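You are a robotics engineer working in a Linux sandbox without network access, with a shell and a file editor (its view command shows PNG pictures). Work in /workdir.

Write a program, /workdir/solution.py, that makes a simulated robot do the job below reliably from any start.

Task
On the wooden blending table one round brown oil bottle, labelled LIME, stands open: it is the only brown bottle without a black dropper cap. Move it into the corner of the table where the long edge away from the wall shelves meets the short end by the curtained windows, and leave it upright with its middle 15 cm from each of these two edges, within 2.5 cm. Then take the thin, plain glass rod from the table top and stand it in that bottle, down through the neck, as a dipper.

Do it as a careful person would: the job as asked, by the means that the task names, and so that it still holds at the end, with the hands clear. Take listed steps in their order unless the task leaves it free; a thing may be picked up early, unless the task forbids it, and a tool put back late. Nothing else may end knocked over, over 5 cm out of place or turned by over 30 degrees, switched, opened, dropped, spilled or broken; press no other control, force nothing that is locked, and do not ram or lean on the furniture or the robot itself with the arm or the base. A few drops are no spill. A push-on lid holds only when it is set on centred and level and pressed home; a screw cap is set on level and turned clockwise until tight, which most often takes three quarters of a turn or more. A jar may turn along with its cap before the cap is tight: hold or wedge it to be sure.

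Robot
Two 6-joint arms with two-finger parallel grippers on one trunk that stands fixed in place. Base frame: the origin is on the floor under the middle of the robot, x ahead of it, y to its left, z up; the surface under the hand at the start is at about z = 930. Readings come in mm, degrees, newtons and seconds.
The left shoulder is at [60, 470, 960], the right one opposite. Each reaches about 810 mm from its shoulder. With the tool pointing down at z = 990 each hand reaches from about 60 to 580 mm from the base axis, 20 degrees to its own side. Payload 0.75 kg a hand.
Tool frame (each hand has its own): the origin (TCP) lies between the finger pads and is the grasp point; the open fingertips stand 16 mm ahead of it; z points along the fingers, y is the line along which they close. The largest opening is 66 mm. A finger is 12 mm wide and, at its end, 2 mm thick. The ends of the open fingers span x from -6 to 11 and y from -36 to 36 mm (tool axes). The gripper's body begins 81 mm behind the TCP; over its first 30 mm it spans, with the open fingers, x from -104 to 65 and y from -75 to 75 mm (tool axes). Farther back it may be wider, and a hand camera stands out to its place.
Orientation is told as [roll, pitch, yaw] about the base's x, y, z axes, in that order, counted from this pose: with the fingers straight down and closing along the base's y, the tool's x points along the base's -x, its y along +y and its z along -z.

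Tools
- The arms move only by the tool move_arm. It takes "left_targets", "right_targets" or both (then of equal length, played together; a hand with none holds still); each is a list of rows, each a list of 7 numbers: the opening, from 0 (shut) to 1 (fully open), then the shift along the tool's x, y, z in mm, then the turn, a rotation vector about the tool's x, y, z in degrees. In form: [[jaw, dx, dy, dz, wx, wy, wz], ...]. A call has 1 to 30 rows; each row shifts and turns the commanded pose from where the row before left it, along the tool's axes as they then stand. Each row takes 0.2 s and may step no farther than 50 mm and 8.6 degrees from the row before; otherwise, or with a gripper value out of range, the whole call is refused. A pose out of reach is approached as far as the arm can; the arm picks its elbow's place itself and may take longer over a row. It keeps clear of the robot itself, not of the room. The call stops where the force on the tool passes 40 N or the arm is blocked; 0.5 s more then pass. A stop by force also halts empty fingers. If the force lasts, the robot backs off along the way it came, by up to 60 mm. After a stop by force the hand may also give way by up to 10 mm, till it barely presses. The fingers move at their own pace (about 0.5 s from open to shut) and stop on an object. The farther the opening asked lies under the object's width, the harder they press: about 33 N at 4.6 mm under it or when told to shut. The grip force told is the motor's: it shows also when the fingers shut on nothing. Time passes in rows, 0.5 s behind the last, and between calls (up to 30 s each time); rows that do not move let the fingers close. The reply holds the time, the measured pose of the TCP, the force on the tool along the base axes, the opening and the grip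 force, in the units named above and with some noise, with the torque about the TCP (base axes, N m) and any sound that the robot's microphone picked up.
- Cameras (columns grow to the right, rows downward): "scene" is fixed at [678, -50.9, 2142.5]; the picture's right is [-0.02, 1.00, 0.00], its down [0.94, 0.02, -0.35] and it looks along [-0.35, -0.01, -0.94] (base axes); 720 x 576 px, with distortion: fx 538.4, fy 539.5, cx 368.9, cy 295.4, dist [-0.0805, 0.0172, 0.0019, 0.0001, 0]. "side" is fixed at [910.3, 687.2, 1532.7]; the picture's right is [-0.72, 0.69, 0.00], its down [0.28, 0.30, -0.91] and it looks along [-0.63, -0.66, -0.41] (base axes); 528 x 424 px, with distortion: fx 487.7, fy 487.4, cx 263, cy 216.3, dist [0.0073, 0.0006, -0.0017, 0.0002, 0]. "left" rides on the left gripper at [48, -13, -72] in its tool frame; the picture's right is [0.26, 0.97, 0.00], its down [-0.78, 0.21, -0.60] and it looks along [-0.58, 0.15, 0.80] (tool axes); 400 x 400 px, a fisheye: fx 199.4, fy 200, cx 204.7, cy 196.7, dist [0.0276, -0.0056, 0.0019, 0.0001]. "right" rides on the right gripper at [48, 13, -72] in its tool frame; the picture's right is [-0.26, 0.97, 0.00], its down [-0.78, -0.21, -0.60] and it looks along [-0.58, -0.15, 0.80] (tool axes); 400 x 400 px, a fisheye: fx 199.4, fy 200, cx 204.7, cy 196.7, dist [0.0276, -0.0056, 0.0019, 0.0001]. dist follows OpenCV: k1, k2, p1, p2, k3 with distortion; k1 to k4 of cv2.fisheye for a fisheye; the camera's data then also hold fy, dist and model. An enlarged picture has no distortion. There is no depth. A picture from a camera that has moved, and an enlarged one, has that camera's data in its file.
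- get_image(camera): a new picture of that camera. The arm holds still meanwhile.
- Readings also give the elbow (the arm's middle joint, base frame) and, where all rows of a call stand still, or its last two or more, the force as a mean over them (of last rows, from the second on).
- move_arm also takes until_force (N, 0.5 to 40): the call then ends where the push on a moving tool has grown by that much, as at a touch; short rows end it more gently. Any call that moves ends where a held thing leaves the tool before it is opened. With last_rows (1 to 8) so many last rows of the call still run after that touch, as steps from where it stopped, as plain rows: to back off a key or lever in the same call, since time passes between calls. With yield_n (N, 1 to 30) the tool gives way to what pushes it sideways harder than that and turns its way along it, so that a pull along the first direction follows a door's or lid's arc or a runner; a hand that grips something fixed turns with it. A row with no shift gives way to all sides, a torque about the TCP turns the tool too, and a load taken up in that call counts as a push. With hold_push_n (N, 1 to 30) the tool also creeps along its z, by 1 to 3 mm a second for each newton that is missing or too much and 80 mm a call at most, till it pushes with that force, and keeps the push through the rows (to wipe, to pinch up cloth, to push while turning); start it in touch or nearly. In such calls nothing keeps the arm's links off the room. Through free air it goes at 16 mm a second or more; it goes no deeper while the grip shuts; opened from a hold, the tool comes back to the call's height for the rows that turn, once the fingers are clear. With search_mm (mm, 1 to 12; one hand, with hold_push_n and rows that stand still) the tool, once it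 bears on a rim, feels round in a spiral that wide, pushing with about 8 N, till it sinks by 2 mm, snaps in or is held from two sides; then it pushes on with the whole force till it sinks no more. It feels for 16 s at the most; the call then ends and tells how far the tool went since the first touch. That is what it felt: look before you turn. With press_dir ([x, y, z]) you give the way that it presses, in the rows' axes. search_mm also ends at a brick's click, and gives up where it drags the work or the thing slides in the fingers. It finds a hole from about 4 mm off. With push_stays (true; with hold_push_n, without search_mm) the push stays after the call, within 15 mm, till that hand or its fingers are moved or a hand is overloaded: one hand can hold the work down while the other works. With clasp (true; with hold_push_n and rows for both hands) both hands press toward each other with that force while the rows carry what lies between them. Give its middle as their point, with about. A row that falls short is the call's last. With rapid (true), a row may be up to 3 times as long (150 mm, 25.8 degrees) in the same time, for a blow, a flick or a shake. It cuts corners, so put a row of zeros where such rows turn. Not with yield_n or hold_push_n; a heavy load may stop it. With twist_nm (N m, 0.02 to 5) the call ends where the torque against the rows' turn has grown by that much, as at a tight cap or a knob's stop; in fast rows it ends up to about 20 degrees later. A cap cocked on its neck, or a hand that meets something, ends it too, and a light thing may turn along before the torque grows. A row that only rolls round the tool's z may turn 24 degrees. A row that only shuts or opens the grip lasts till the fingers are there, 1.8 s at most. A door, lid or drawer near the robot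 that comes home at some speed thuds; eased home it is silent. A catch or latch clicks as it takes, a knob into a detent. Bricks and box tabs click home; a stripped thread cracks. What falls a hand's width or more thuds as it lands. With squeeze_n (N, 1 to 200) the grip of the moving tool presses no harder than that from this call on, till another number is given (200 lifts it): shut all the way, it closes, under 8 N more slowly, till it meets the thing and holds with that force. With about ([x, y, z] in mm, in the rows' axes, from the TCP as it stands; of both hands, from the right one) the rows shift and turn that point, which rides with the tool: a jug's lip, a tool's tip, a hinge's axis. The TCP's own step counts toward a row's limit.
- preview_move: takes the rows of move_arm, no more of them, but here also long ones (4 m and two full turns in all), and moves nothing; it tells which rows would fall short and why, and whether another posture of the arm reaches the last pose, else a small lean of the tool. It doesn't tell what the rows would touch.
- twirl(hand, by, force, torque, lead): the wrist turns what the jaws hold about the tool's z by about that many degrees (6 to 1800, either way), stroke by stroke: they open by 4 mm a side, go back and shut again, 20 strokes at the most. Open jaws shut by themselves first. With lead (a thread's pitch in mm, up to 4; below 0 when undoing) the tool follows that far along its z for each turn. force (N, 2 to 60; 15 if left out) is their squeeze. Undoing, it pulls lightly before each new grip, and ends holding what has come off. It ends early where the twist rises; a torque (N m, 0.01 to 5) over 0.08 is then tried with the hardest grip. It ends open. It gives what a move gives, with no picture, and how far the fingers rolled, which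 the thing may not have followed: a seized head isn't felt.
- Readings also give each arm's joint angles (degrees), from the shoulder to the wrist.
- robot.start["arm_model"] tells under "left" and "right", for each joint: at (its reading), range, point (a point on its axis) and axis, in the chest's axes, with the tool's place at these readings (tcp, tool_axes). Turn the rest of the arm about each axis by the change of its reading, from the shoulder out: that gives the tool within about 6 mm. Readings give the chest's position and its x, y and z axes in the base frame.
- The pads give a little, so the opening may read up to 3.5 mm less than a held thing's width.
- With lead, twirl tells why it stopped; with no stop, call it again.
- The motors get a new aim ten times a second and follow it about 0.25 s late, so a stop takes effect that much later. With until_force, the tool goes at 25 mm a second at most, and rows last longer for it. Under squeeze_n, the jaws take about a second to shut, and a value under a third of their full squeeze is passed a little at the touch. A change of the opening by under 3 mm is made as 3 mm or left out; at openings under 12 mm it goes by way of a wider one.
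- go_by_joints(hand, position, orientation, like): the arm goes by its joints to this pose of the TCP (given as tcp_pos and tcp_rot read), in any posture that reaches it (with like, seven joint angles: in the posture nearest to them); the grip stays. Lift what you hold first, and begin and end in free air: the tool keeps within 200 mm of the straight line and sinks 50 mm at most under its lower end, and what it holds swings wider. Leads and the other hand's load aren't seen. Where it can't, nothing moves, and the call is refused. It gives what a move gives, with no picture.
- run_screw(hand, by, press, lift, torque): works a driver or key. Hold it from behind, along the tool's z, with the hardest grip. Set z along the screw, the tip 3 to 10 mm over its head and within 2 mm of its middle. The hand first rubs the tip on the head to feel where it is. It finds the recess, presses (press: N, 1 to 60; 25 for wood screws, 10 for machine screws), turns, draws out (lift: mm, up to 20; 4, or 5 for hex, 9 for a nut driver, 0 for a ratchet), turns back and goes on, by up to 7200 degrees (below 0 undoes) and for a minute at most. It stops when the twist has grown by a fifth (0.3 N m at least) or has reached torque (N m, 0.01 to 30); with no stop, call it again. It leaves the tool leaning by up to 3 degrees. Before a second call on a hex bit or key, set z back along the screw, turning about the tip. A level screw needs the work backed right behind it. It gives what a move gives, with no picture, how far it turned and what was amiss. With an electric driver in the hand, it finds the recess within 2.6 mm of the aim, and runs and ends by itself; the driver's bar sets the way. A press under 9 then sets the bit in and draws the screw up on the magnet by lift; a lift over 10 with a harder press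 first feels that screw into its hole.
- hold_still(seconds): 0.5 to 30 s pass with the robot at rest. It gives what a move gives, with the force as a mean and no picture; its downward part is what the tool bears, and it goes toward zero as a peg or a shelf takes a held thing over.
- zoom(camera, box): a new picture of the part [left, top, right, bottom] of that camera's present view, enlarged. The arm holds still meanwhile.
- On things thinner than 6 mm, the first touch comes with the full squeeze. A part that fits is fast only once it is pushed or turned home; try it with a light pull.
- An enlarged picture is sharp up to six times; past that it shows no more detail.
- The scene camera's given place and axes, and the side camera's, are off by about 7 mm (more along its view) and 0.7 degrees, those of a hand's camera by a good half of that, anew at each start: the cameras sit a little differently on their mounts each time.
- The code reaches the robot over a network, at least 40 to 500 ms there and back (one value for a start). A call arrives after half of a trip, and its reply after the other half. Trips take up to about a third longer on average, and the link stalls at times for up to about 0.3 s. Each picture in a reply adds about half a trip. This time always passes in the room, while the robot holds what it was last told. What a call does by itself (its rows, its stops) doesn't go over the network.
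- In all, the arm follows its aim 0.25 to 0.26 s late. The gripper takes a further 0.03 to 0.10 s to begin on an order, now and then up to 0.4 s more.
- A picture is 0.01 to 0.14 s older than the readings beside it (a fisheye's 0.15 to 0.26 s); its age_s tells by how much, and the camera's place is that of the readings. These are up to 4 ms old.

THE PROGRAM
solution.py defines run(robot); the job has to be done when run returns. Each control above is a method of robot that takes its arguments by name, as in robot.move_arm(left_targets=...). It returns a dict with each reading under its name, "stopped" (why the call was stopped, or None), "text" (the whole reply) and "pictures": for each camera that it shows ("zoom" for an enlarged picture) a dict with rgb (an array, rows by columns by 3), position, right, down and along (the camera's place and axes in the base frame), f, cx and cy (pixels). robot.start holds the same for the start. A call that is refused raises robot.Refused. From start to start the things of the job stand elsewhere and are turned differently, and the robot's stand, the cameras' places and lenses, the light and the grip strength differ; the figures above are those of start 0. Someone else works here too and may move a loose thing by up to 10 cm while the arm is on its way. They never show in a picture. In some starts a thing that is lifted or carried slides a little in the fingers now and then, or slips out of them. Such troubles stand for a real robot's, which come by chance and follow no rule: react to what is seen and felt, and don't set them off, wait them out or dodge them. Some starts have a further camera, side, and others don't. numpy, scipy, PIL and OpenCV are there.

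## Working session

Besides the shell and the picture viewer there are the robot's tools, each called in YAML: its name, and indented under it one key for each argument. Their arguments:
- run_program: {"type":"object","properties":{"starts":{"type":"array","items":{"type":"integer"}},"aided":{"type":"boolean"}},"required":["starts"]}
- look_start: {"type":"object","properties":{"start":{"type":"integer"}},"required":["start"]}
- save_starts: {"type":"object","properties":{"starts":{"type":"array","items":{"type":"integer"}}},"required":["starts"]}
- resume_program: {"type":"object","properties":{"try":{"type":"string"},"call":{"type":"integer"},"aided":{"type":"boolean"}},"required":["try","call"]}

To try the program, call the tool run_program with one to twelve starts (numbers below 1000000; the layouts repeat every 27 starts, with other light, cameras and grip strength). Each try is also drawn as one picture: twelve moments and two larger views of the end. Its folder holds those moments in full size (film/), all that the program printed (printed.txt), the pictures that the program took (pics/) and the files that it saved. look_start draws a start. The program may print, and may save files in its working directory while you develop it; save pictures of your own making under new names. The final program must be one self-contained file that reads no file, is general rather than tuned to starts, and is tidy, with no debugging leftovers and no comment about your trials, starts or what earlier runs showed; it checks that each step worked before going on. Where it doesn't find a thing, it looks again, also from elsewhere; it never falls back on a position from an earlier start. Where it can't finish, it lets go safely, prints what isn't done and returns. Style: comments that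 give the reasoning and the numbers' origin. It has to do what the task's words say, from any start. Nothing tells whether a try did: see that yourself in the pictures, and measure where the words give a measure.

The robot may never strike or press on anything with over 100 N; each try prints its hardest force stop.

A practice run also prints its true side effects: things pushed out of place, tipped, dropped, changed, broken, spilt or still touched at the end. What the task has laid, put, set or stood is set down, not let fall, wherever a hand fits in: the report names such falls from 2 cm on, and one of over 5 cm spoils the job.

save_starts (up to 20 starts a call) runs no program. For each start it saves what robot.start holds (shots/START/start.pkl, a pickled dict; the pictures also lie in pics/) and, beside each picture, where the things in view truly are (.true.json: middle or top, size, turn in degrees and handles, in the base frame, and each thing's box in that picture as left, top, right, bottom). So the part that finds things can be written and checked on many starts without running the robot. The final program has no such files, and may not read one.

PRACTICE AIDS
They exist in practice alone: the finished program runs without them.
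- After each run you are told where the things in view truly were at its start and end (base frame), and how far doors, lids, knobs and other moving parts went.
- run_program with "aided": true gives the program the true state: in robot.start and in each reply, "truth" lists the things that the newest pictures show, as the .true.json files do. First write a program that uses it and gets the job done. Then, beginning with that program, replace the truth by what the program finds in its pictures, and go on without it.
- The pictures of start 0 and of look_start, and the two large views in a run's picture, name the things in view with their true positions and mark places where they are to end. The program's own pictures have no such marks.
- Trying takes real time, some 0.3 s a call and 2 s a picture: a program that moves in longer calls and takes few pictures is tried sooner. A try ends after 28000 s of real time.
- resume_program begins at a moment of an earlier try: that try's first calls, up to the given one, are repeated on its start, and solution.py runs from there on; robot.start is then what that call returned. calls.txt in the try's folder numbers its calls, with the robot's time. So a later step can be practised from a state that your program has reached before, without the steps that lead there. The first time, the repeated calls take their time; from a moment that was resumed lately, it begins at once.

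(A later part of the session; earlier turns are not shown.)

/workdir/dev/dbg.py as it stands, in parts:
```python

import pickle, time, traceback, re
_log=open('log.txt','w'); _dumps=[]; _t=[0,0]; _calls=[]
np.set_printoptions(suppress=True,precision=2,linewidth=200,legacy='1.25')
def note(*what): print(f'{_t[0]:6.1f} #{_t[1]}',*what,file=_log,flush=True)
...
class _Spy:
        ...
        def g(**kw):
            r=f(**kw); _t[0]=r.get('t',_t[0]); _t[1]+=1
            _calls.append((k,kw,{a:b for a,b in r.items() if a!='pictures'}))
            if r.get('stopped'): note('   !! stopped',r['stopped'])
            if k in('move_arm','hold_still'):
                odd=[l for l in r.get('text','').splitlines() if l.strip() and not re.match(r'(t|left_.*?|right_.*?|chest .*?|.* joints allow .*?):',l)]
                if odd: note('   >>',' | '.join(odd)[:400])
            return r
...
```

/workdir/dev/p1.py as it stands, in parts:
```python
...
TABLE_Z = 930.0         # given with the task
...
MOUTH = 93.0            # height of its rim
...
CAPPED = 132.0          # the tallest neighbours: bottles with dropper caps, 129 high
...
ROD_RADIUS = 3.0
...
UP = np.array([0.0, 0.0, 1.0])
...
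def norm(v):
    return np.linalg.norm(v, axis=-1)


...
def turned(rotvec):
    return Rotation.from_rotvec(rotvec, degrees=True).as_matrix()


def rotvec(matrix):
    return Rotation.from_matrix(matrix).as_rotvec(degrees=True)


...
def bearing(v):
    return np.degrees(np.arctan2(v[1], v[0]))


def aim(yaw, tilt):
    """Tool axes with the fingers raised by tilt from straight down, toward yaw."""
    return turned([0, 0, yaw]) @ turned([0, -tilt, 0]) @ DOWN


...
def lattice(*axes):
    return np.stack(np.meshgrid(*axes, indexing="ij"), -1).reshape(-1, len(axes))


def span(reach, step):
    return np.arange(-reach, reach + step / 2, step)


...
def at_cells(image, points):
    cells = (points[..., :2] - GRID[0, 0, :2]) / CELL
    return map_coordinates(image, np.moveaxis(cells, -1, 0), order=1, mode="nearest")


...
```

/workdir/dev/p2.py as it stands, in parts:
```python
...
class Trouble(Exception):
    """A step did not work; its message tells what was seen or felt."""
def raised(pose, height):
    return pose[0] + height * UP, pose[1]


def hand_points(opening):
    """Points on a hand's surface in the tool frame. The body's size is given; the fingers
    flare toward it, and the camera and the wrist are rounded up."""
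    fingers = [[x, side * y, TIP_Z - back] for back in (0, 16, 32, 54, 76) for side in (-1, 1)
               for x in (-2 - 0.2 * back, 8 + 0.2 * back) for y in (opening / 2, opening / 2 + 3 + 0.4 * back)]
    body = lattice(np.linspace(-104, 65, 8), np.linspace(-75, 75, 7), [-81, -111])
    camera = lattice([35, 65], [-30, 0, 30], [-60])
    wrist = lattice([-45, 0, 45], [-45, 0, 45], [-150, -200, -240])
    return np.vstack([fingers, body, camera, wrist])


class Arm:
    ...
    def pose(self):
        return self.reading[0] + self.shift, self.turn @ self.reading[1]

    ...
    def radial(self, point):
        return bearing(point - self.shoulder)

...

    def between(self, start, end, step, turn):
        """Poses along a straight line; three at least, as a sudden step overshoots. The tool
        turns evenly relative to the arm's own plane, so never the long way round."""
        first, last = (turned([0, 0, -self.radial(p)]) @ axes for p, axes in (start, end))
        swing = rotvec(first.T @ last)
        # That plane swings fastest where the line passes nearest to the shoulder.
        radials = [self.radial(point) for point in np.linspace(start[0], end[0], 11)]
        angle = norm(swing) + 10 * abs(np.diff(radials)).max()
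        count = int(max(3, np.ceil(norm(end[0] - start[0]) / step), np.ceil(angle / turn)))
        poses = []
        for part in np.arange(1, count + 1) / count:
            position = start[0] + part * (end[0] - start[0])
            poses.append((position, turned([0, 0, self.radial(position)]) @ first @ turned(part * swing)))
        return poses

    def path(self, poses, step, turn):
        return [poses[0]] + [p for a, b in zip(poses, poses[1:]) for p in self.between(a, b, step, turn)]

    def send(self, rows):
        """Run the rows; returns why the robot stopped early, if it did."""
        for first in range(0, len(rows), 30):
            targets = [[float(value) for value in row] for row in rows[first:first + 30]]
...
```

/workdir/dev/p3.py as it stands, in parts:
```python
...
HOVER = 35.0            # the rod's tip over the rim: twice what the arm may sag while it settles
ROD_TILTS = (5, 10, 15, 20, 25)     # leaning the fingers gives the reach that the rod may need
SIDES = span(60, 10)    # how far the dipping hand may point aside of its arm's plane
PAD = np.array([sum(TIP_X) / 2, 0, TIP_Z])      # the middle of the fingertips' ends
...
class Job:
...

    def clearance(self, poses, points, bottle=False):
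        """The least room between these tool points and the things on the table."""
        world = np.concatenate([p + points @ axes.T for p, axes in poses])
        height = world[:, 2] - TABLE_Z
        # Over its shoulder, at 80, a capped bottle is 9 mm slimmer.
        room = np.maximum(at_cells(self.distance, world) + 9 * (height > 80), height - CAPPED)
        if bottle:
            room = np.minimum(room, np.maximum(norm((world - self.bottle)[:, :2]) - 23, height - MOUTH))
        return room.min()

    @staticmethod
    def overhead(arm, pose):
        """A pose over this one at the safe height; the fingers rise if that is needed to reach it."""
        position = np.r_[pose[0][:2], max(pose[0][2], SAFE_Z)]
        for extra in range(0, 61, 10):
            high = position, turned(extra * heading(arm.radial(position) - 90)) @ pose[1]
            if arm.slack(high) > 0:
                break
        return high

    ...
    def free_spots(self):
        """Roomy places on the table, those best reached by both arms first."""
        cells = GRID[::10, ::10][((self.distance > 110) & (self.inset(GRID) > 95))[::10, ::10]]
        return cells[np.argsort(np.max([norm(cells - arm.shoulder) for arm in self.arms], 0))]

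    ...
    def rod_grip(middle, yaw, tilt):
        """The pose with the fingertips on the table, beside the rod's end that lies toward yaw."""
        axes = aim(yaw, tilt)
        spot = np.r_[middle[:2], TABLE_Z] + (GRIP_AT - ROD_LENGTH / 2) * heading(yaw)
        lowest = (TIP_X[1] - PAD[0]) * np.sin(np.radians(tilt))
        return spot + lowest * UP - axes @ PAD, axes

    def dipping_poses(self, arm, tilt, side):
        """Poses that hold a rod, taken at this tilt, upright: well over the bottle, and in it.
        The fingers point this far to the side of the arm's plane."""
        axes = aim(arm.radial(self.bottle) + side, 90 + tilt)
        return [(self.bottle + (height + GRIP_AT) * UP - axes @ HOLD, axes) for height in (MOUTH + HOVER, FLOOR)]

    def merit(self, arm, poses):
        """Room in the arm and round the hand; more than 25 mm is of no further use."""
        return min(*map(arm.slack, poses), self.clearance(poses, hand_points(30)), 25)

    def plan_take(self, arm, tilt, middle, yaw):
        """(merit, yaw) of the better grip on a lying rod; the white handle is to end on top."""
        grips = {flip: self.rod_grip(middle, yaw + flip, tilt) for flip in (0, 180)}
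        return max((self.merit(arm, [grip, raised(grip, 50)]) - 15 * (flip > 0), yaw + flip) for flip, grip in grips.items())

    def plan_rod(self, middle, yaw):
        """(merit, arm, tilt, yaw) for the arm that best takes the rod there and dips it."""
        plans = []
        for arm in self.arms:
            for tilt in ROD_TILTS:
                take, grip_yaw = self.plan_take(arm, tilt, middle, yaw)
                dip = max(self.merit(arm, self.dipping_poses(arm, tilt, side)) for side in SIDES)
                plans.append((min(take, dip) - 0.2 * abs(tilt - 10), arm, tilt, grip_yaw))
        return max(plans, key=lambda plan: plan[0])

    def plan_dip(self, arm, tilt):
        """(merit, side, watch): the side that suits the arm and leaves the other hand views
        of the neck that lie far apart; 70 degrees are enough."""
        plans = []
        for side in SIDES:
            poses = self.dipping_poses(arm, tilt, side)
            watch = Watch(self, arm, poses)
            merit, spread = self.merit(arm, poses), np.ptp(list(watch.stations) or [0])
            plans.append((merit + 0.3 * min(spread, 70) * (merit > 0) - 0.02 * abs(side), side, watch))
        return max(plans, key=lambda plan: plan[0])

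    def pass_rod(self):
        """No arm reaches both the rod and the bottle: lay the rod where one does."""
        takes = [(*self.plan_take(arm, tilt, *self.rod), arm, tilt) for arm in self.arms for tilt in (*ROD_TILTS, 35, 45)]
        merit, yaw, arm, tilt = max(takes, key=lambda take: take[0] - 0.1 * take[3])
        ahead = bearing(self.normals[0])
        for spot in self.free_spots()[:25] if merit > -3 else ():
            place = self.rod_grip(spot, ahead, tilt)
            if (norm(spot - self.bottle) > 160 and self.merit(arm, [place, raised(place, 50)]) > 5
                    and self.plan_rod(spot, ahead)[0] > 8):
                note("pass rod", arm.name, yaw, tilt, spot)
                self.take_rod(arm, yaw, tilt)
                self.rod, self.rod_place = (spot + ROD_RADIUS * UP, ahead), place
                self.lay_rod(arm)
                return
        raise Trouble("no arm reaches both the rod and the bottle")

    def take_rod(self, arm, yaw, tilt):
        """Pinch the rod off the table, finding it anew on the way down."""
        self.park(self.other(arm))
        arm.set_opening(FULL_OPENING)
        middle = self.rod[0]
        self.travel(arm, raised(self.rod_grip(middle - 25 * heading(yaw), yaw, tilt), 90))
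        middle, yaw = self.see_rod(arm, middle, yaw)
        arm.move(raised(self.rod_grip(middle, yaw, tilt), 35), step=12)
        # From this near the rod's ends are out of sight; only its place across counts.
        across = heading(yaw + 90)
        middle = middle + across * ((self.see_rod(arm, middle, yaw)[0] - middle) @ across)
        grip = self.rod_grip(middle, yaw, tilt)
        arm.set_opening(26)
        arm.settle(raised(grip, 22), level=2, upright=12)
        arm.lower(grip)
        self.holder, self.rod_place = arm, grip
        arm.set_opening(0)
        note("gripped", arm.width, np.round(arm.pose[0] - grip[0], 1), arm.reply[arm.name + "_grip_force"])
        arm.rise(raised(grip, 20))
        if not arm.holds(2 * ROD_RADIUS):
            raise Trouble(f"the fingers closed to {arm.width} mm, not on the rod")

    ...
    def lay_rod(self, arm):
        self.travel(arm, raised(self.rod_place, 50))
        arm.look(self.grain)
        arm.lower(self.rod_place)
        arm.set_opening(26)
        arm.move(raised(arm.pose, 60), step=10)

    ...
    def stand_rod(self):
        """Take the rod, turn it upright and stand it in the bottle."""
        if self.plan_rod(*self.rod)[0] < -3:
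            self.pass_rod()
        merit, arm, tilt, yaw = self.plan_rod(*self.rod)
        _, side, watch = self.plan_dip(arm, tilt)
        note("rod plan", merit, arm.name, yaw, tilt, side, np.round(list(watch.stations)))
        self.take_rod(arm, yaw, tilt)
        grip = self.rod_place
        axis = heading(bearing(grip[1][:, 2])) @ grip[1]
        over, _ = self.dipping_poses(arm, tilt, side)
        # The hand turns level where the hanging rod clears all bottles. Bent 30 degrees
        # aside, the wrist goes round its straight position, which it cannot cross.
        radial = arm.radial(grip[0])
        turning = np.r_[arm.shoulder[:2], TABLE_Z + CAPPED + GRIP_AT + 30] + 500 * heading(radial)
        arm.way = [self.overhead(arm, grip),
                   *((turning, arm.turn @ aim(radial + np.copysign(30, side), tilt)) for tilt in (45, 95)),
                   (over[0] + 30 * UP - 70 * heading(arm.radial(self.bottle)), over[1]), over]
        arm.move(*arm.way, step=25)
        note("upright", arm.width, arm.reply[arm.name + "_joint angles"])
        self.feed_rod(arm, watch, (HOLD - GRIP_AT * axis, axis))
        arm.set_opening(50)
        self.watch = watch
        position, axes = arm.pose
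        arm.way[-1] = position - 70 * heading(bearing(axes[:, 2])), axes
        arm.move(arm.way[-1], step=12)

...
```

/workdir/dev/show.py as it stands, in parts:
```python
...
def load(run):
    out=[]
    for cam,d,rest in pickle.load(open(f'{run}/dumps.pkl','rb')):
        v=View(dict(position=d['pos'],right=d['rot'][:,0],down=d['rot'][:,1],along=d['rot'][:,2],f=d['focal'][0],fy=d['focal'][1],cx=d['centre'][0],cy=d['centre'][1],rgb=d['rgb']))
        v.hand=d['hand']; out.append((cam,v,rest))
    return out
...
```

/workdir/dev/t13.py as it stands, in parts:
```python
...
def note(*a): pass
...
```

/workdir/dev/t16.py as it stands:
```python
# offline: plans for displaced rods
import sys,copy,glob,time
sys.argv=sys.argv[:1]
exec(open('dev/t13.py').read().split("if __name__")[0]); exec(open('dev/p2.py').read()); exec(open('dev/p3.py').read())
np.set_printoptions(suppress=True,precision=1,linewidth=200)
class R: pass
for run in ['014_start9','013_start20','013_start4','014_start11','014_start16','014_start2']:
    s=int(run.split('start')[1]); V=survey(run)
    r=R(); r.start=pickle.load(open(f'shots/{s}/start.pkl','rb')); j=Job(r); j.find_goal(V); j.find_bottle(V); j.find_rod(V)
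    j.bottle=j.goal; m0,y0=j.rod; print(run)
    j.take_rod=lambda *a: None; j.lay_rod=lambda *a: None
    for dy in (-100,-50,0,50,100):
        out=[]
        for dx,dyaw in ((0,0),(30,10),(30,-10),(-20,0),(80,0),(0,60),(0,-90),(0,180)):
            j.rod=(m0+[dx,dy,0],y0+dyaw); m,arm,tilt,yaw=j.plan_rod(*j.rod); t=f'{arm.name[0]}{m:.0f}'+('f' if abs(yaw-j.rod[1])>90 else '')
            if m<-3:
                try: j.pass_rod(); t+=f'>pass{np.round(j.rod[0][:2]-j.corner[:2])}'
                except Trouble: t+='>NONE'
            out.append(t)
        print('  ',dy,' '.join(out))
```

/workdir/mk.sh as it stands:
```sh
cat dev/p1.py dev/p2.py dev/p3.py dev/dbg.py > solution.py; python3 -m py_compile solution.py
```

```bash
cd /workdir && python3 - <<'EOF'
p=open('dev/p2.py').read()
p=p.replace("camera = lattice([35, 65], [-30, 0, 30], [-60])","camera = lattice([35, 65], [-30, 0, 30], [-68])")
open('dev/p2.py','w').write(p)
p=open('dev/p3.py').read()
a=p.index("    def clearance"); b=p.index("    @staticmethod\n    def overhead")
p=p[:a]+'''    def clearance(self, poses, points):
        """The least room between these tool points and the other things on the table."""
        world = np.concatenate([p + points @ axes.T for p, axes in poses])
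        height = world[:, 2] - TABLE_Z
        # Over its shoulder, at 80, a capped bottle is 9 mm slimmer.
        return np.maximum(at_cells(self.distance, world) + 9 * (height > 80), height - CAPPED).min()

'''+p[b:]
a=p.index("    def merit(self"); b=p.index("    def plan_dip")
p=p[:a]+'''    def merit(self, arm, poses):
        """Room in the arm and round the hand, whose body also has to clear the table and the
        open bottle; more than 25 mm is of no further use."""
        points = hand_points(30)
        body = np.concatenate([p + points[points[:, 2] < -60] @ axes.T for p, axes in poses]) - self.bottle
        room = np.minimum(body[:, 2], np.maximum(norm(body[:, :2]) - 23, body[:, 2] - MOUTH)).min()
        return min(*map(arm.slack, poses), self.clearance(poses, points), room, 25)

    def grip_merit(self, arm, tilt, middle, yaw):
        grip = self.rod_grip(middle, yaw, tilt)
        return self.merit(arm, [grip, raised(grip, 50)])

    def dip_merits(self):
        """For each arm and tilt, the merit of dipping from the best side. Leaning the fingers gives reach."""
        return {(arm, tilt): max(self.merit(arm, self.dipping_poses(arm, tilt, side)) for side in SIDES)
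                for arm in self.arms for tilt in (5, 10, 15, 20)}

    def plan_rod(self, dips, middle, yaw):
        """(merit, arm, tilt, yaw) of the best grip that takes a rod lying thus and dips it.
        By preference the white handle ends on top."""
        plans = [(min(self.grip_merit(arm, tilt, middle, yaw + flip), dip) - 0.2 * abs(tilt - 10) - 10 * (flip > 0),
                  arm, tilt, yaw + flip) for (arm, tilt), dip in dips.items() for flip in (0, 180)]
        return max(plans, key=lambda plan: plan[0])

    def plan_pass(self, dips):
        """(merit, arm, tilt, yaw, middle, new yaw) of the best way to lay the rod within better reach."""
        middle, yaw = self.rod
        takes = [(self.grip_merit(arm, tilt, middle, yaw + flip) - 0.1 * tilt, arm, tilt, flip)
                 for arm in self.arms for tilt in (5, 15, 25, 35, 45) for flip in (0, 180)]
        plans = [(-np.inf,)]
        for spot in [spot for spot in self.free_spots() if norm(spot - self.bottle) > 160][:24:2]:
            # It is laid across the table's edge rather than along it, so it can't roll off.
            for lie in span(45, 15):
                after = {flip: self.plan_rod(dips, spot, lie + flip)[0] for flip in (0, 180)}
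                plans += [(min(take, self.grip_merit(arm, tilt, spot, lie), after[flip]), arm, tilt, yaw + flip, spot, lie)
                          for take, arm, tilt, flip in takes if min(take, after[flip]) > -3]
        return max(plans, key=lambda plan: plan[0])

'''+p[b:]
a=p.index("    def pass_rod"); b=p.index("    def take_rod")
p=p[:a]+'''    def pass_rod(self, arm, tilt, yaw, spot, lie):
        note("pass rod", arm.name, yaw, tilt, spot, lie)
        self.take_rod(arm, yaw, tilt)
        self.rod_place = self.rod_grip(spot, lie, tilt)
        self.lay_rod(arm)
        self.rod = spot + ROD_RADIUS * UP, lie + self.rod[1] - yaw

'''+p[b:]
p=p.replace('''        if self.plan_rod(*self.rod)[0] < -3:
            self.pass_rod()
        merit, arm, tilt, yaw = self.plan_rod(*self.rod)
''','''        dips = self.dip_merits()
        merit, arm, tilt, yaw = self.plan_rod(dips, *self.rod)
        if merit < 3:       # no one arm reaches both it and the bottle with ease
            gain, *plan = self.plan_pass(dips)
            if gain > max(merit, -5) + 3:
                self.pass_rod(*plan)
                merit, arm, tilt, yaw = self.plan_rod(dips, *self.rod)
        if merit < -5:
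            raise Trouble("no arm reaches both the rod and the bottle")
''')
p=p.replace("ROD_TILTS = (5, 10, 15, 20, 25)     # leaning the fingers gives the reach that the rod may need\n","")
open('dev/p3.py','w').write(p)
p=open('dev/t16.py').read()
a=p.index("            j.rod=(m0"); b=p.index("            out.append(t)")
p=p[:a]+'''            j.rod=(m0+[dx,dy,0],y0+dyaw); m,arm,tilt,yaw=j.plan_rod(dips,*j.rod); t=f'{arm.name[0]}{m:.0f}/{tilt}'+('f' if abs(yaw-j.rod[1])>90 else '')
            if m<3:
                t0=time.time(); g=j.plan_pass(dips); tt=time.time()-t0
                t+='>NONE' if len(g)==1 else f'>{g[1].name[0]}{g[0]:.0f}/{g[2]}@{g[4][0]-j.corner[0]:.0f},{g[4][1]-j.corner[1]:.0f},{g[5]:.0f}'
'''+p[b:]
p=p.replace("print(run)","dips=j.dip_merits(); print(run,{(a.name[0],t):round(m) for (a,t),m in dips.items()})")+"print(tt,j.arms[0].wrist_to_tcp,j.arms[0].upper,j.arms[0].fore)\n"
open('dev/t16.py','w').write(p)
EOF
sh mk.sh; time python3 dev/t16.py
```

```text
014_start9 {('r', 5): -70, ('r', 10): -67, ('r', 15): -66, ('r', 20): -67, ('l', 5): 25, ('l', 10): 25, ('l', 15): 16, ('l', 20): -4}
   -100 r-67/15>r14/45@105,-388,15 r-67/15>r14/45@105,-388,15 r-67/15>r14/45@105,-388,15 r-67/15>r14/45@105,-388,15 r-67/15>r14/45@105,-388,15 r-67/15>r13/35@105,-388,30 r-67/15>r-2/25@105,-408,45 r-67/15>r14/45@105,-388,15
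   -50 l-53/20>r14/45@105,-388,15 r-67/15>r14/45@105,-388,15 l-63/20>r14/45@105,-388,15 l-44/20>r14/45@105,-388,15 r-67/15>r14/45@105,-388,15 l-62/5>r13/35@105,-388,30 l-43/20>l14/45@105,-388,-30 l-61/5>r14/45@105,-388,15
   0 l-13/20>l18/35@105,-368,-45 l-32/20>r14/45@105,-388,15 l-24/20>l16/35@105,-368,-45 l-6/20>l22/35@105,-368,-45 l-55/20>r13/45@105,-388,15 l-24/5>l14/45@105,-388,-30 l-6/20>l22/35@105,-368,-45 l-21/5>l18/35@105,-388,-30
   50 l15/15 l-3/15>l22/35@105,-368,-45 l0/15>l22/25@105,-368,-15 l16/10 l-19/20>l18/35@105,-368,-45 l12/5 l15/15 l17/5
   100 l25/10 l22/10 l21/10 l25/10 l2/15>l22/35@105,-368,-45 l25/10 l25/10 l25/10
013_start20 {('r', 5): 0, ('r', 10): 3, ('r', 15): 12, ('r', 20): -4, ('l', 5): 25, ('l', 10): 25, ('l', 15): 16, ('l', 20): -4}
   -100 r11/15 r11/15 r7/15 r11/15 r11/15 r11/15 r5/15 r11/15
   -50 r11/15 r11/15 r11/15 r11/15 r5/15 r11/15 r11/15 r11/15
   0 r11/15 r11/15 r11/15 r11/15 r4/15 r11/15 r11/15 r11/15
   50 r11/15 r5/15 r1/15>r11/25@92,-406,-45 r11/15 r-16/20>r11/35@92,-406,-45 r11/15 r3/10 r3/10
   100 r-6/20>r11/35@92,-406,-45 r-18/20>r11/35@92,-406,-45 r-27/20>r11/45@92,-406,-45 r-6/15>r11/25@92,-406,-45 r-51/20>r6/45@92,-406,-45 r-6/20>r11/25@92,-406,-45 l-9/20>r11/25@92,-406,-45 r-15/5>r11/35@92,-406,-45
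013_start4 {('r', 5): 16, ('r', 10): 20, ('r', 15): 16, ('r', 20): -4, ('l', 5): 25, ('l', 10): 25, ('l', 15): 16, ('l', 20): -4}
   -100 r17/10 r20/10 r10/10 r17/10 r9/15 r20/10 r10/10f r20/10
   -50 r20/10 r20/10 r14/15 r20/10 r8/10f r20/10 r16/10 r20/10
   0 r20/10 r15/15 r15/15 r20/10 r3/15 r20/10 r20/10 r20/10
   50 r18/10 r12/15 r9/15 r20/10 r-11/20>r15/35@110,-391,-45 r18/10 r20/10 r20/10
   100 r-2/15>r15/25@110,-391,-45 r-6/20>r15/35@110,-391,-45 r-13/20>r15/35@110,-391,-45 r10/15 r-42/20>r14/45@110,-391,-45 r2/15>r15/25@110,-391,-45 r1/5>r17/25@110,-391,15 r-0/5>r17/25@110,-391,15
014_start11 {('r', 5): 4, ('r', 10): 8, ('r', 15): 16, ('r', 20): -4, ('l', 5): 25, ('l', 10): 25, ('l', 15): 16, ('l', 20): -4}
   -100 r15/15 r15/15 r9/15 r15/15 r9/15 r15/15 r6/10 r15/15
   -50 r15/15 r15/15 r15/15 r15/15 r6/10 r15/15 r15/15 r15/15
   0 r15/15 r15/15 r15/15 r15/15 r6/10 r15/15 r15/15 r15/15
   50 r15/15 r15/15 r15/15 r15/15 r-5/15>r18/35@107,-321,45 r15/15 r15/15 r15/15
   100 l1/15>r18/25@107,-321,45 r-6/20>r18/35@107,-321,45 l-6/20>l17/35@107,-321,30 l10/15 l-29/20>l14/45@107,-341,-45 r7/15 l6/15 l2/5>l22/35@107,-321,-30
014_start16 {('r', 5): 25, ('r', 10): 25, ('r', 15): 16, ('r', 20): -4, ('l', 5): 25, ('l', 10): 25, ('l', 15): 16, ('l', 20): -4}
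   -100 r16/5 r23/10 r14/5f r16/5 r9/15 r25/10 r15/10f r25/10
   -50 r25/10 r21/10 r15/10f r25/10 r15/10f r25/10 r15/10f r25/10
   0 r25/10 r15/10f r15/10f r25/10 r15/10f r25/10 r25/10 r25/10
   50 r25/10 r15/10f r22/10 r25/10 r15/10f r25/10 r25/10 r25/10
   100 r25/10 r25/10 r25/10 r25/10 r15/10f r25/10 r25/10 r25/10
014_start2 {('r', 5): 25, ('r', 10): 25, ('r', 15): 16, ('r', 20): -4, ('l', 5): 25, ('l', 10): 25, ('l', 15): 16, ('l', 20): -4}
   -100 r18/10 r25/10 r14/5f r19/5 r11/15 r25/10 r15/10f r25/10
   -50 r25/10 r22/10 r15/10f r25/10 r15/10f r25/10 r17/10 r25/10
   0 r25/10 r15/10f r15/10f r25/10 r15/10f r25/10 r25/10 r25/10
   50 r25/10 r15/10f r22/10 r25/10 r15/10f r25/10 r25/10 r25/10
   100 r25/10 r25/10 r25/10 r25/10 r9/15 r25/10 r25/10 r25/10
1.1032865047454834 199.70500744848636 305.86706262688693 299.94209441157136
real	1m29.163s
user	1m28.819s
sys	0m0.392s
```

```bash
cd /workdir && python3 - <<'EOF'
p=open('dev/p2.py').read()
a=p.index("    def between"); b=p.index("    def path")
p=p[:a]+'''    def between(self, start, end, step, turn):
        """Poses along a straight line; three at least, as a sudden step overshoots. The tool's yaw
        changes evenly relative to the arm's own plane, so the wrist never rolls past its stops."""
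        def split(pose):
            yaw = bearing(pose[1][:, 1]) - 90
            return (yaw - self.radial(pose[0]) + 180) % 360 - 180, turned([0, 0, -yaw]) @ pose[1]

        (aside, first), (last_aside, last) = split(start), split(end)
        swing = rotvec(first.T @ last)
        # The plane swings fastest where the line passes nearest to the shoulder.
        radials = [self.radial(point) for point in np.linspace(start[0], end[0], 11)]
        angle = np.hypot(norm(swing), abs(last_aside - aside + 10 * np.diff(radials)).max())
        count = int(max(3, np.ceil(norm(end[0] - start[0]) / step), np.ceil(angle / turn)))
        poses = []
        for part in np.arange(1, count + 1) / count:
            position = start[0] + part * (end[0] - start[0])
            yaw = self.radial(position) + aside + part * (last_aside - aside)
            poses.append((position, turned([0, 0, yaw]) @ first @ turned(part * swing)))
        return poses

'''+p[b:]
open('dev/p2.py','w').write(p)
p=open('dev/dbg.py').read()
p=p.replace("    t=time.time()\n","    t=time.time()\n    if NOSIDE: robot.start['pictures'].pop('side',None)\n")
p=p.replace("import pickle, time, traceback, re\n","import pickle, time, traceback, re\nNOSIDE=True\n")
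open('dev/dbg.py','w').write(p)
EOF
sh mk.sh; cat > dev/t17.py <<'EOF'
import sys,pickle,numpy as np
exec(''.join(open(f'dev/p{i}.py').read() for i in (1,2,3)))
def note(*a): pass
class R: pass
r=R(); r.start=pickle.load(open('shots/0/start.pkl','rb')); j=Job(r); arm=j.arms[0]
rng=np.random.default_rng(0); worst=0; we=0
for _ in range(1500):
    P=[(arm.shoulder+[rng.uniform(120,500),rng.uniform(-200,550),rng.uniform(0,250)],) for _ in range(2)]
    P=[(p[0],turned(rng.normal(0,2,3))@aim(arm.radial(p[0])+rng.uniform(-166,166),rng.uniform(0,115))) for p in P]
    path=arm.path(P,40,5.5)
    worst=max(worst,max(norm(rotvec(a[1].T@b[1])) for a,b in zip(path,path[1:]))); we=max(we,norm(rotvec(path[-1][1].T@P[1][1])))
print(worst,we)
EOF
python3 dev/t17.py
```

```text
6.0721176051661105 7.398477510703351e-14
```

run_program:
  starts: [9,12,13,14,15,18,19,20]

```text
start 9: the program ran to its end; ended at 323 s after 190 calls; force stops 0; side effects: none; picture: runs/015_start9/film.png
truly, at the start (base frame, mm): dropper bottle middle [457.0, 38.0, 977.0], turned 86.0 degrees; blending table left end top [410.0, -100.0, 930.0], turned -90.0 degrees; glass rod middle [390.0, 0.0, 933.0], turned -90.0 degrees; dropper cap middle [470.0, -200.0, 985.0], turned -90.0 degrees; dropper cap middle [626.0, -305.0, 1004.0], turned 167.0 degrees; dropper cap middle [625.0, 95.0, 1004.0], turned -73.0 degrees; dropper cap middle [577.0, 1.0, 1004.0], turned -126.0 degrees; dropper cap middle [612.0, -243.0, 1004.0], turned -43.0 degrees; dropper bottle middle [626.0, -305.0, 977.0], turned 167.0 degrees; dropper bottle middle [625.0, 95.0, 977.0], turned -73.0 degrees; dropper bottle middle [577.0, 1.0, 977.0], turned -126.0 degrees; dropper bottle middle [612.0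, -243.0, 977.0], turned -43.0 degrees; dropper cap middle [684.0, 238.0, 1004.0], turned -123.0 degrees; dropper cap middle [618.0, -194.0, 1004.0], turned -133.0 degrees; dropper cap middle [700.0, 181.0, 1004.0], turned 147.0 degrees
truly, at the end (base frame, mm): dropper bottle middle [434.0, 294.0, 977.0], turned 111.0 degrees; blending table left end top [410.0, -100.0, 930.0], turned -90.0 degrees; glass rod middle [432.0, 295.0, 1014.0], turned -131.0 degrees; dropper cap middle [470.0, -200.0, 985.0], turned -90.0 degrees; dropper cap middle [626.0, -305.0, 1004.0], turned 167.0 degrees

start 12: the program ran to its end; ended at 277 s after 172 calls; force stops 0; side effects: none; picture: runs/015_start12/film.png
truly, at the start (base frame, mm): dropper bottle middle [449.0, 4.0, 977.0], turned -2.0 degrees; blending table left end top [360.0, -250.0, 930.0], turned -90.0 degrees; glass rod middle [340.0, -150.0, 933.0], turned -90.0 degrees; dropper cap middle [420.0, -350.0, 985.0], turned -90.0 degrees; dropper cap middle [562.0, -393.0, 1004.0], turned -43.0 degrees; dropper cap middle [576.0, -455.0, 1004.0], turned 167.0 degrees; dropper cap middle [568.0, -344.0, 1004.0], turned -133.0 degrees; dropper bottle middle [562.0, -393.0, 977.0], turned -43.0 degrees; dropper bottle middle [576.0, -455.0, 977.0], turned 167.0 degrees; dropper cap middle [568.0, -291.0, 1004.0], turned 72.0 degrees; dropper bottle middle [568.0, -344.0, 977.0], turned -133.0 degrees; dropper bottle middle [568.0, -291.0, 977.0], turned 72.0 degrees; dropper bottle middle [666.0, -450.0, 994.0], turned 146.0 degrees; dropper bottle middle [666.0, -501.0, 994.0], turned -145.0 degrees; dropper cap middle [623.0, -252.0, 1004.0], turned 142.0 degrees; dropper cap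 middle [680.0, -563.0, 1004.0], turned 162.0 degrees
truly, at the end (base frame, mm): dropper bottle middle [379.0, 150.0, 977.0], turned 18.0 degrees; blending table left end top [360.0, -250.0, 930.0], turned -90.0 degrees; glass rod middle [377.0, 150.0, 1014.0], turned -36.0 degrees; dropper cap middle [420.0, -350.0, 985.0], turned -90.0 degrees; dropper cap middle [562.0, -393.0, 1004.0], turned -43.0 degrees; dropper cap middle [576.0, -455.0, 1004.0], turned 167.0 degrees; dropper cap middle [568.0, -344.0, 1004.0], turned -133.0 degrees; dropper bottle middle [562.0, -393.0, 977.0], turned -43.0 degrees; dropper bottle middle [576.0, -455.0, 977.0], turned 167.0 degrees; dropper cap middle [568.0, -291.0, 1004.0], turned 72.0 degrees; dropper bottle middle [568.0, -344.0, 977.0], turned -133.0 degrees; dropper bottle middle [568.0, -291.0, 977.0], turned 72.0 degrees

start 13: the program ran to its end; ended at 524 s after 236 calls; force stops 0; side effects: none; picture: runs/015_start13/film.png
truly, at the start (base frame, mm): dropper bottle middle [445.0, -76.0, 977.0], turned -19.0 degrees; blending table left end top [360.0, -250.0, 930.0], turned -90.0 degrees; glass rod middle [340.0, -150.0, 933.0], turned -90.0 degrees; dropper cap middle [420.0, -350.0, 985.0], turned -90.0 degrees; dropper cap middle [527.0, -150.0, 1004.0], turned -126.0 degrees; dropper bottle middle [527.0, -150.0, 977.0], turned -126.0 degrees; dropper cap middle [568.0, -291.0, 1004.0], turned 72.0 degrees; dropper cap middle [575.0, -55.0, 1004.0], turned -73.0 degrees; dropper cap middle [568.0, -344.0, 1004.0], turned -133.0 degrees; dropper bottle middle [568.0, -291.0, 977.0], turned 72.0 degrees; dropper cap middle [622.0, -253.0, 1004.0], turned 142.0 degrees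; dropper cap middle [562.0, -394.0, 1004.0], turned -43.0 degrees; dropper bottle middle [575.0, -55.0, 977.0], turned -73.0 degrees; dropper bottle middle [568.0, -344.0, 977.0], turned -133.0 degrees; dropper bottle middle [622.0, -160.0, 994.0], turned 35.0 degrees; dropper bottle middle [622.0, -253.0, 977.0], turned 142.0 degrees
truly, at the end (base frame, mm): dropper bottle middle [381.0, 150.0, 977.0], turned 5.0 degrees; blending table left end top [360.0, -250.0, 930.0], turned -90.0 degrees; glass rod middle [381.0, 150.0, 1014.0], turned -40.0 degrees; dropper cap middle [420.0, -350.0, 985.0], turned -90.0 degrees; dropper cap middle [562.0, -394.0, 1004.0], turned -43.0 degrees; dropper cap middle [576.0, -455.0, 1004.0], turned 167.0 degrees; dropper cap middle [568.0, -344.0, 1004.0], turned -133.0 degrees; dropper bottle middle [562.0, -394.0, 977.0], turned -43.0 degrees; dropper bottle middle [576.0, -455.0, 977.0], turned 167.0 degrees; dropper cap middle [568.0, -291.0, 1004.0], turned 72.0 degrees; dropper bottle middle [568.0, -344.0, 977.0], turned -133.0 degrees; dropper bottle middle [568.0, -291.0, 977.0], turned 72.0 degrees
Trouble: the fingers closed to 0.0 mm, not on the rod

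start 14: the program ran to its end; ended at 296 s after 149 calls; force stops 0; side effects: none; picture: runs/015_start14/film.png
truly, at the start (base frame, mm): dropper bottle middle [483.0, -78.0, 977.0], turned 96.0 degrees; blending table left end top [410.0, -300.0, 930.0], turned -90.0 degrees; glass rod middle [390.0, -200.0, 933.0], turned -90.0 degrees; dropper cap middle [470.0, -400.0, 985.0], turned -90.0 degrees; dropper cap middle [577.0, -200.0, 1004.0], turned -126.0 degrees; dropper bottle middle [577.0, -200.0, 977.0], turned -126.0 degrees; dropper cap middle [625.0, -105.0, 1004.0], turned -73.0 degrees; dropper cap middle [618.0, -341.0, 1004.0], turned 72.0 degrees; dropper cap middle [618.0, -394.0, 1004.0], turned -133.0 degrees; dropper bottle middle [625.0, -105.0, 977.0], turned -73.0 degrees; dropper bottle middle [618.0, -341.0, 977.0], turned 72.0 degrees; dropper cap middle [672.0, -303.0, 1004.0], turned 142.0 degrees; dropper cap middle [612.0, -444.0, 1004.0], turned -43.0 degrees; dropper bottle middle [672.0, -210.0, 994.0], turned 35.0 degrees; dropper bottle middle [618.0, -394.0, 977.0], turned -133.0 degrees
truly, at the end (base frame, mm): dropper bottle middle [436.0, 98.0, 977.0], turned 140.0 degrees; blending table left end top [410.0, -300.0, 930.0], turned -90.0 degrees; glass rod middle [438.0, 96.0, 1014.0], turned -64.0 degrees; dropper cap middle [470.0, -400.0, 985.0], turned -90.0 degrees; dropper cap middle [612.0, -444.0, 1004.0], turned -43.0 degrees; dropper cap middle [618.0, -394.0, 1004.0], turned -133.0 degrees; dropper cap middle [626.0, -505.0, 1004.0], turned 167.0 degrees; dropper bottle middle [612.0, -444.0, 977.0], turned -43.0 degrees; dropper cap middle [618.0, -341.0, 1004.0], turned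 72.0 degrees; dropper bottle middle [618.0, -394.0, 977.0], turned -133.0 degrees; dropper bottle middle [626.0, -505.0, 977.0], turned 167.0 degrees; dropper bottle middle [618.0, -341.0, 977.0], turned 72.0 degrees

start 15: the program ran to its end; ended at 443 s after 264 calls; force stops 0; side effects: none; picture: runs/015_start15/film.png
truly, at the start (base frame, mm): dropper bottle middle [450.0, -181.0, 977.0], turned -17.0 degrees; blending table left end top [360.0, -250.0, 930.0], turned -90.0 degrees; glass rod middle [340.0, -150.0, 933.0], turned -90.0 degrees; dropper cap middle [420.0, -350.0, 985.0], turned -90.0 degrees; dropper cap middle [527.0, -150.0, 1004.0], turned -126.0 degrees; dropper bottle middle [527.0, -150.0, 977.0], turned -126.0 degrees; dropper cap middle [568.0, -291.0, 1004.0], turned 72.0 degrees; dropper cap middle [575.0, -55.0, 1004.0], turned -73.0 degrees; dropper cap middle [568.0, -344.0, 1004.0], turned -133.0 degrees; dropper bottle middle [568.0, -291.0, 977.0], turned 72.0 degrees; dropper cap middle [622.0, -253.0, 1004.0], turned 142.0 degrees; dropper cap middle [562.0, -394.0, 1004.0], turned -43.0 degrees; dropper bottle middle [575.0, -55.0, 977.0], turned -73.0 degrees; dropper bottle middle [568.0, -344.0, 977.0], turned -133.0 degrees; dropper bottle middle [622.0, -160.0, 994.0], turned 35.0 degrees; dropper bottle middle [622.0, -253.0, 977.0], turned 142.0 degrees
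truly, at the end (base frame, mm): dropper bottle middle [387.0, 147.0, 977.0], turned 38.0 degrees; blending table left end top [360.0, -250.0, 930.0], turned -90.0 degrees; glass rod middle [388.0, 149.0, 1014.0], turned -38.0 degrees; dropper cap middle [420.0, -350.0, 985.0], turned -90.0 degrees; dropper cap middle [562.0, -394.0, 1004.0], turned -43.0 degrees; dropper cap middle [576.0, -455.0, 1004.0], turned 167.0 degrees; dropper cap middle [568.0, -344.0, 1004.0], turned -133.0 degrees; dropper bottle middle [562.0, -394.0, 977.0], turned -43.0 degrees; dropper bottle middle [576.0, -455.0, 977.0], turned 167.0 degrees; dropper cap middle [568.0, -291.0, 1004.0], turned 72.0 degrees; dropper bottle middle [568.0, -344.0, 977.0], turned -133.0 degrees; dropper bottle middle [568.0, -291.0, 977.0], turned 72.0 degrees
Trouble: the fingers closed to 0.0 mm, not on the rod

start 18: the program ran to its end; ended at 300 s after 175 calls; force stops 0; side effects: none; picture: runs/015_start18/film.png
truly, at the start (base frame, mm): dropper bottle middle [408.0, -160.0, 977.0], turned 68.0 degrees; blending table left end top [360.0, -300.0, 930.0], turned -90.0 degrees; glass rod middle [340.0, -200.0, 933.0], turned -90.0 degrees; dropper cap middle [420.0, -400.0, 985.0], turned -90.0 degrees; dropper cap middle [527.0, -199.0, 1004.0], turned -126.0 degrees; dropper bottle middle [527.0, -199.0, 977.0], turned -126.0 degrees; dropper cap middle [568.0, -341.0, 1004.0], turned 72.0 degrees; dropper cap middle [575.0, -105.0, 1004.0], turned -73.0 degrees; dropper cap middle [568.0, -394.0, 1004.0], turned -133.0 degrees; dropper bottle middle [568.0, -341.0, 977.0], turned 72.0 degrees; dropper cap middle [623.0, -302.0, 1004.0], turned 142.0 degrees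; dropper cap middle [562.0, -443.0, 1004.0], turned -43.0 degrees; dropper bottle middle [575.0, -105.0, 977.0], turned -73.0 degrees; dropper bottle middle [568.0, -394.0, 977.0], turned -133.0 degrees; dropper bottle middle [622.0, -210.0, 994.0], turned 35.0 degrees; dropper bottle middle [623.0, -302.0, 977.0], turned 142.0 degrees
truly, at the end (base frame, mm): dropper bottle middle [390.0, 94.0, 977.0], turned 87.0 degrees; blending table left end top [360.0, -300.0, 930.0], turned -90.0 degrees; glass rod middle [390.0, 94.0, 1014.0], turned -79.0 degrees; dropper cap middle [420.0, -400.0, 985.0], turned -90.0 degrees; dropper cap middle [562.0, -443.0, 1004.0], turned -43.0 degrees; dropper cap middle [568.0, -394.0, 1004.0], turned -133.0 degrees; dropper cap middle [576.0, -505.0, 1004.0], turned 167.0 degrees; dropper bottle middle [562.0, -443.0, 977.0], turned -43.0 degrees; dropper cap middle [568.0, -341.0, 1004.0], turned 72.0 degrees; dropper bottle middle [568.0, -394.0, 977.0], turned -133.0 degrees; dropper bottle middle [576.0, -505.0, 977.0], turned 167.0 degrees; dropper bottle middle [568.0, -341.0, 977.0], turned 72.0 degrees; dropper cap middle [527.0, -199.0, 1004.0], turned -126.0 degrees
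Trouble: the rod does not lie where it was seen

start 19: the program ran to its end; ended at 238 s after 146 calls; force stops 0; side effects: none; picture: runs/015_start19/film.png
truly, at the start (base frame, mm): dropper bottle middle [440.0, -67.0, 977.0], turned 53.0 degrees; blending table left end top [360.0, -250.0, 930.0], turned -90.0 degrees; glass rod middle [340.0, -150.0, 933.0], turned -90.0 degrees; dropper cap middle [420.0, -350.0, 985.0], turned -90.0 degrees; dropper cap middle [562.0, -393.0, 1004.0], turned -43.0 degrees; dropper cap middle [576.0, -455.0, 1004.0], turned 167.0 degrees; dropper cap middle [568.0, -344.0, 1004.0], turned -133.0 degrees; dropper bottle middle [562.0, -393.0, 977.0], turned -43.0 degrees; dropper bottle middle [576.0, -455.0, 977.0], turned 167.0 degrees; dropper cap middle [568.0, -291.0, 1004.0], turned 72.0 degrees; dropper bottle middle [568.0, -344.0, 977.0], turned -133.0 degrees; dropper bottle middle [568.0, -291.0, 977.0], turned 72.0 degrees; dropper bottle middle [666.0, -450.0, 994.0], turned 146.0 degrees; dropper cap middle [623.0, -252.0, 1004.0], turned 142.0 degrees; dropper bottle middle [666.0, -501.0, 994.0], turned -145.0 degrees; dropper cap middle [680.0, -563.0, 1004.0], turned 162.0 degrees
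truly, at the end (base frame, mm): dropper bottle middle [386.0, 144.0, 977.0], turned 124.0 degrees; blending table left end top [360.0, -250.0, 930.0], turned -90.0 degrees; glass rod middle [385.0, 145.0, 1014.0], turned -39.0 degrees; dropper cap middle [420.0, -350.0, 985.0], turned -90.0 degrees; dropper cap middle [562.0, -393.0, 1004.0], turned -43.0 degrees; dropper cap middle [576.0, -455.0, 1004.0], turned 167.0 degrees; dropper cap middle [568.0, -344.0, 1004.0], turned -133.0 degrees; dropper bottle middle [562.0, -393.0, 977.0], turned -43.0 degrees; dropper bottle middle [576.0, -455.0, 977.0], turned 167.0 degrees; dropper cap middle [568.0, -291.0, 1004.0], turned 72.0 degrees; dropper bottle middle [568.0, -344.0, 977.0], turned -133.0 degrees; dropper bottle middle [568.0, -291.0, 977.0], turned 72.0 degrees

start 20: the program ran to its end; ended at 333 s after 180 calls; force stops 0; side effects: none; picture: runs/015_start20/film.png
truly, at the start (base frame, mm): dropper bottle middle [554.0, 24.0, 977.0], turned 18.0 degrees; blending table left end top [410.0, -200.0, 930.0], turned -90.0 degrees; glass rod middle [390.0, -100.0, 933.0], turned -90.0 degrees; dropper cap middle [470.0, -300.0, 985.0], turned -90.0 degrees; dropper cap middle [626.0, -405.0, 1004.0], turned 167.0 degrees; dropper cap middle [612.0, -343.0, 1004.0], turned -43.0 degrees; dropper bottle middle [626.0, -405.0, 977.0], turned 167.0 degrees; dropper bottle middle [612.0, -343.0, 977.0], turned -43.0 degrees; dropper cap middle [618.0, -294.0, 1004.0], turned -133.0 degrees; dropper bottle middle [618.0, -294.0, 977.0], turned -133.0 degrees; dropper cap middle [618.0, -241.0, 1004.0], turned 72.0 degrees; dropper bottle middle [618.0, -241.0, 977.0],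 turned 72.0 degrees
truly, at the end (base frame, mm): dropper bottle middle [432.0, 199.0, 977.0], turned 39.0 degrees; blending table left end top [410.0, -200.0, 930.0], turned -90.0 degrees; glass rod middle [432.0, 200.0, 1014.0], turned -20.0 degrees; dropper cap middle [470.0, -300.0, 985.0], turned -90.0 degrees; dropper cap middle [626.0, -405.0, 1004.0], turned 167.0 degrees; dropper cap middle [612.0, -343.0, 1004.0], turned -43.0 degrees; dropper bottle middle [626.0, -405.0, 977.0], turned 167.0 degrees; dropper bottle middle [612.0, -343.0, 977.0], turned -43.0 degrees; dropper cap middle [618.0, -294.0, 1004.0], turned -133.0 degrees
```

```bash
cd /workdir && python3 brief.py
```

```text
== 015_start9 323.0 #190 real 620 NOSIDE
   121.2 #72 pass rod left -0.5 35 [390.  70. 930.] -45.0
    l24.3 cz (0.7, 8.5) worst 0.3 none 0 / 12 lat 2.1 dz [5, -2, 1, 0, 0, 0] end [ 0.8 0.6 -0.2] 0 [2.1 0.6 8.8] ['3.2']
== 015_start12 276.7 #172 real 584 NOSIDE
   175.7 #109   look failed left
   206.7 #133   look failed left
   210.1 #136   look failed left
    l23.8 cz (4.3, 9.1) worst 1.4 none 8 / 20 lat 2.8 dz [-3, -4, -1, 0, 0, 0] end [-2.2 1.1 1.4] 0 [-0.3 1.1 5.8] ['2.0']
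== 015_start13 523.5 #236 real 949 NOSIDE
   219.6 #105 TROUBLE the fingers closed to 0.0 mm, not on the rod
    l23.3 cz (-15.2, 9.2) worst 2.5 none 0 / 12 lat 3.9 dz [-5, 1, -3, 0, 0, 0] end [ 0.5 -0.4 1.9] 0 [2. 2.9 5. ] ['0.3']
== 015_start14 296.0 #149 real 568 NOSIDE
    r23.2 cz (5.9, 23.4) worst 1.6 none 0 / 14 lat 2.3 dz [0, 0, 0, 0, 0, -6] end [-0.7 0.2 0.7] 0 [1.8 3.6 4.9] ['3.7']
== 015_start15 442.9 #264 real 857 NOSIDE
   151.5 #101 TROUBLE the fingers closed to 0.0 mm, not on the rod
   385.4 #245    >> right hand out of reach, approached as far as the arm can: row 1 (row 1: the arm can't take that pose from this posture; short by 0.0 mm and 4.0 degrees)
    r21.9 cz (5.8, 16.8) worst 2.0 none 0 / 16 lat 2.0 dz [-7, -2, 0, 2, 0, 0, 0, 0] end [ 0.5 -0.2 3.9] 24 [ 2.6 7. 10.1] ['2.9']
== 015_start18 300.4 #175 real 586 NOSIDE
   125.8 #76 TROUBLE the rod does not lie where it was seen
    r23.3 cz (5.6, 12.0) worst 0.6 none 0 / 12 lat 2.1 dz [12, 0, 1, 0, 0, 0] end [-0. 0. -0.2] 0 [2.7 4. 5.6] ['0.9']
== 015_start19 238.5 #146 real 463 NOSIDE
    l23.3 cz (-12.4, 9.1) worst 0.4 none 0 / 12 lat 2.5 dz [-3, -1, 0, 0, 0, 0] end [-1. 0.9 1.8] 0 [2.1 4.1 6.3] ['1.5']
== 015_start20 332.9 #180 real 666 NOSIDE
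    l21.8 cz (6.7, 10.4) worst 1.5 none 0 / 12 lat 1.5 dz [-5, 4, -3, 0, 0, 0] end [-0.9 0.9 0.3] 0 [3.1 6.6 5.1] ['1.3']
```

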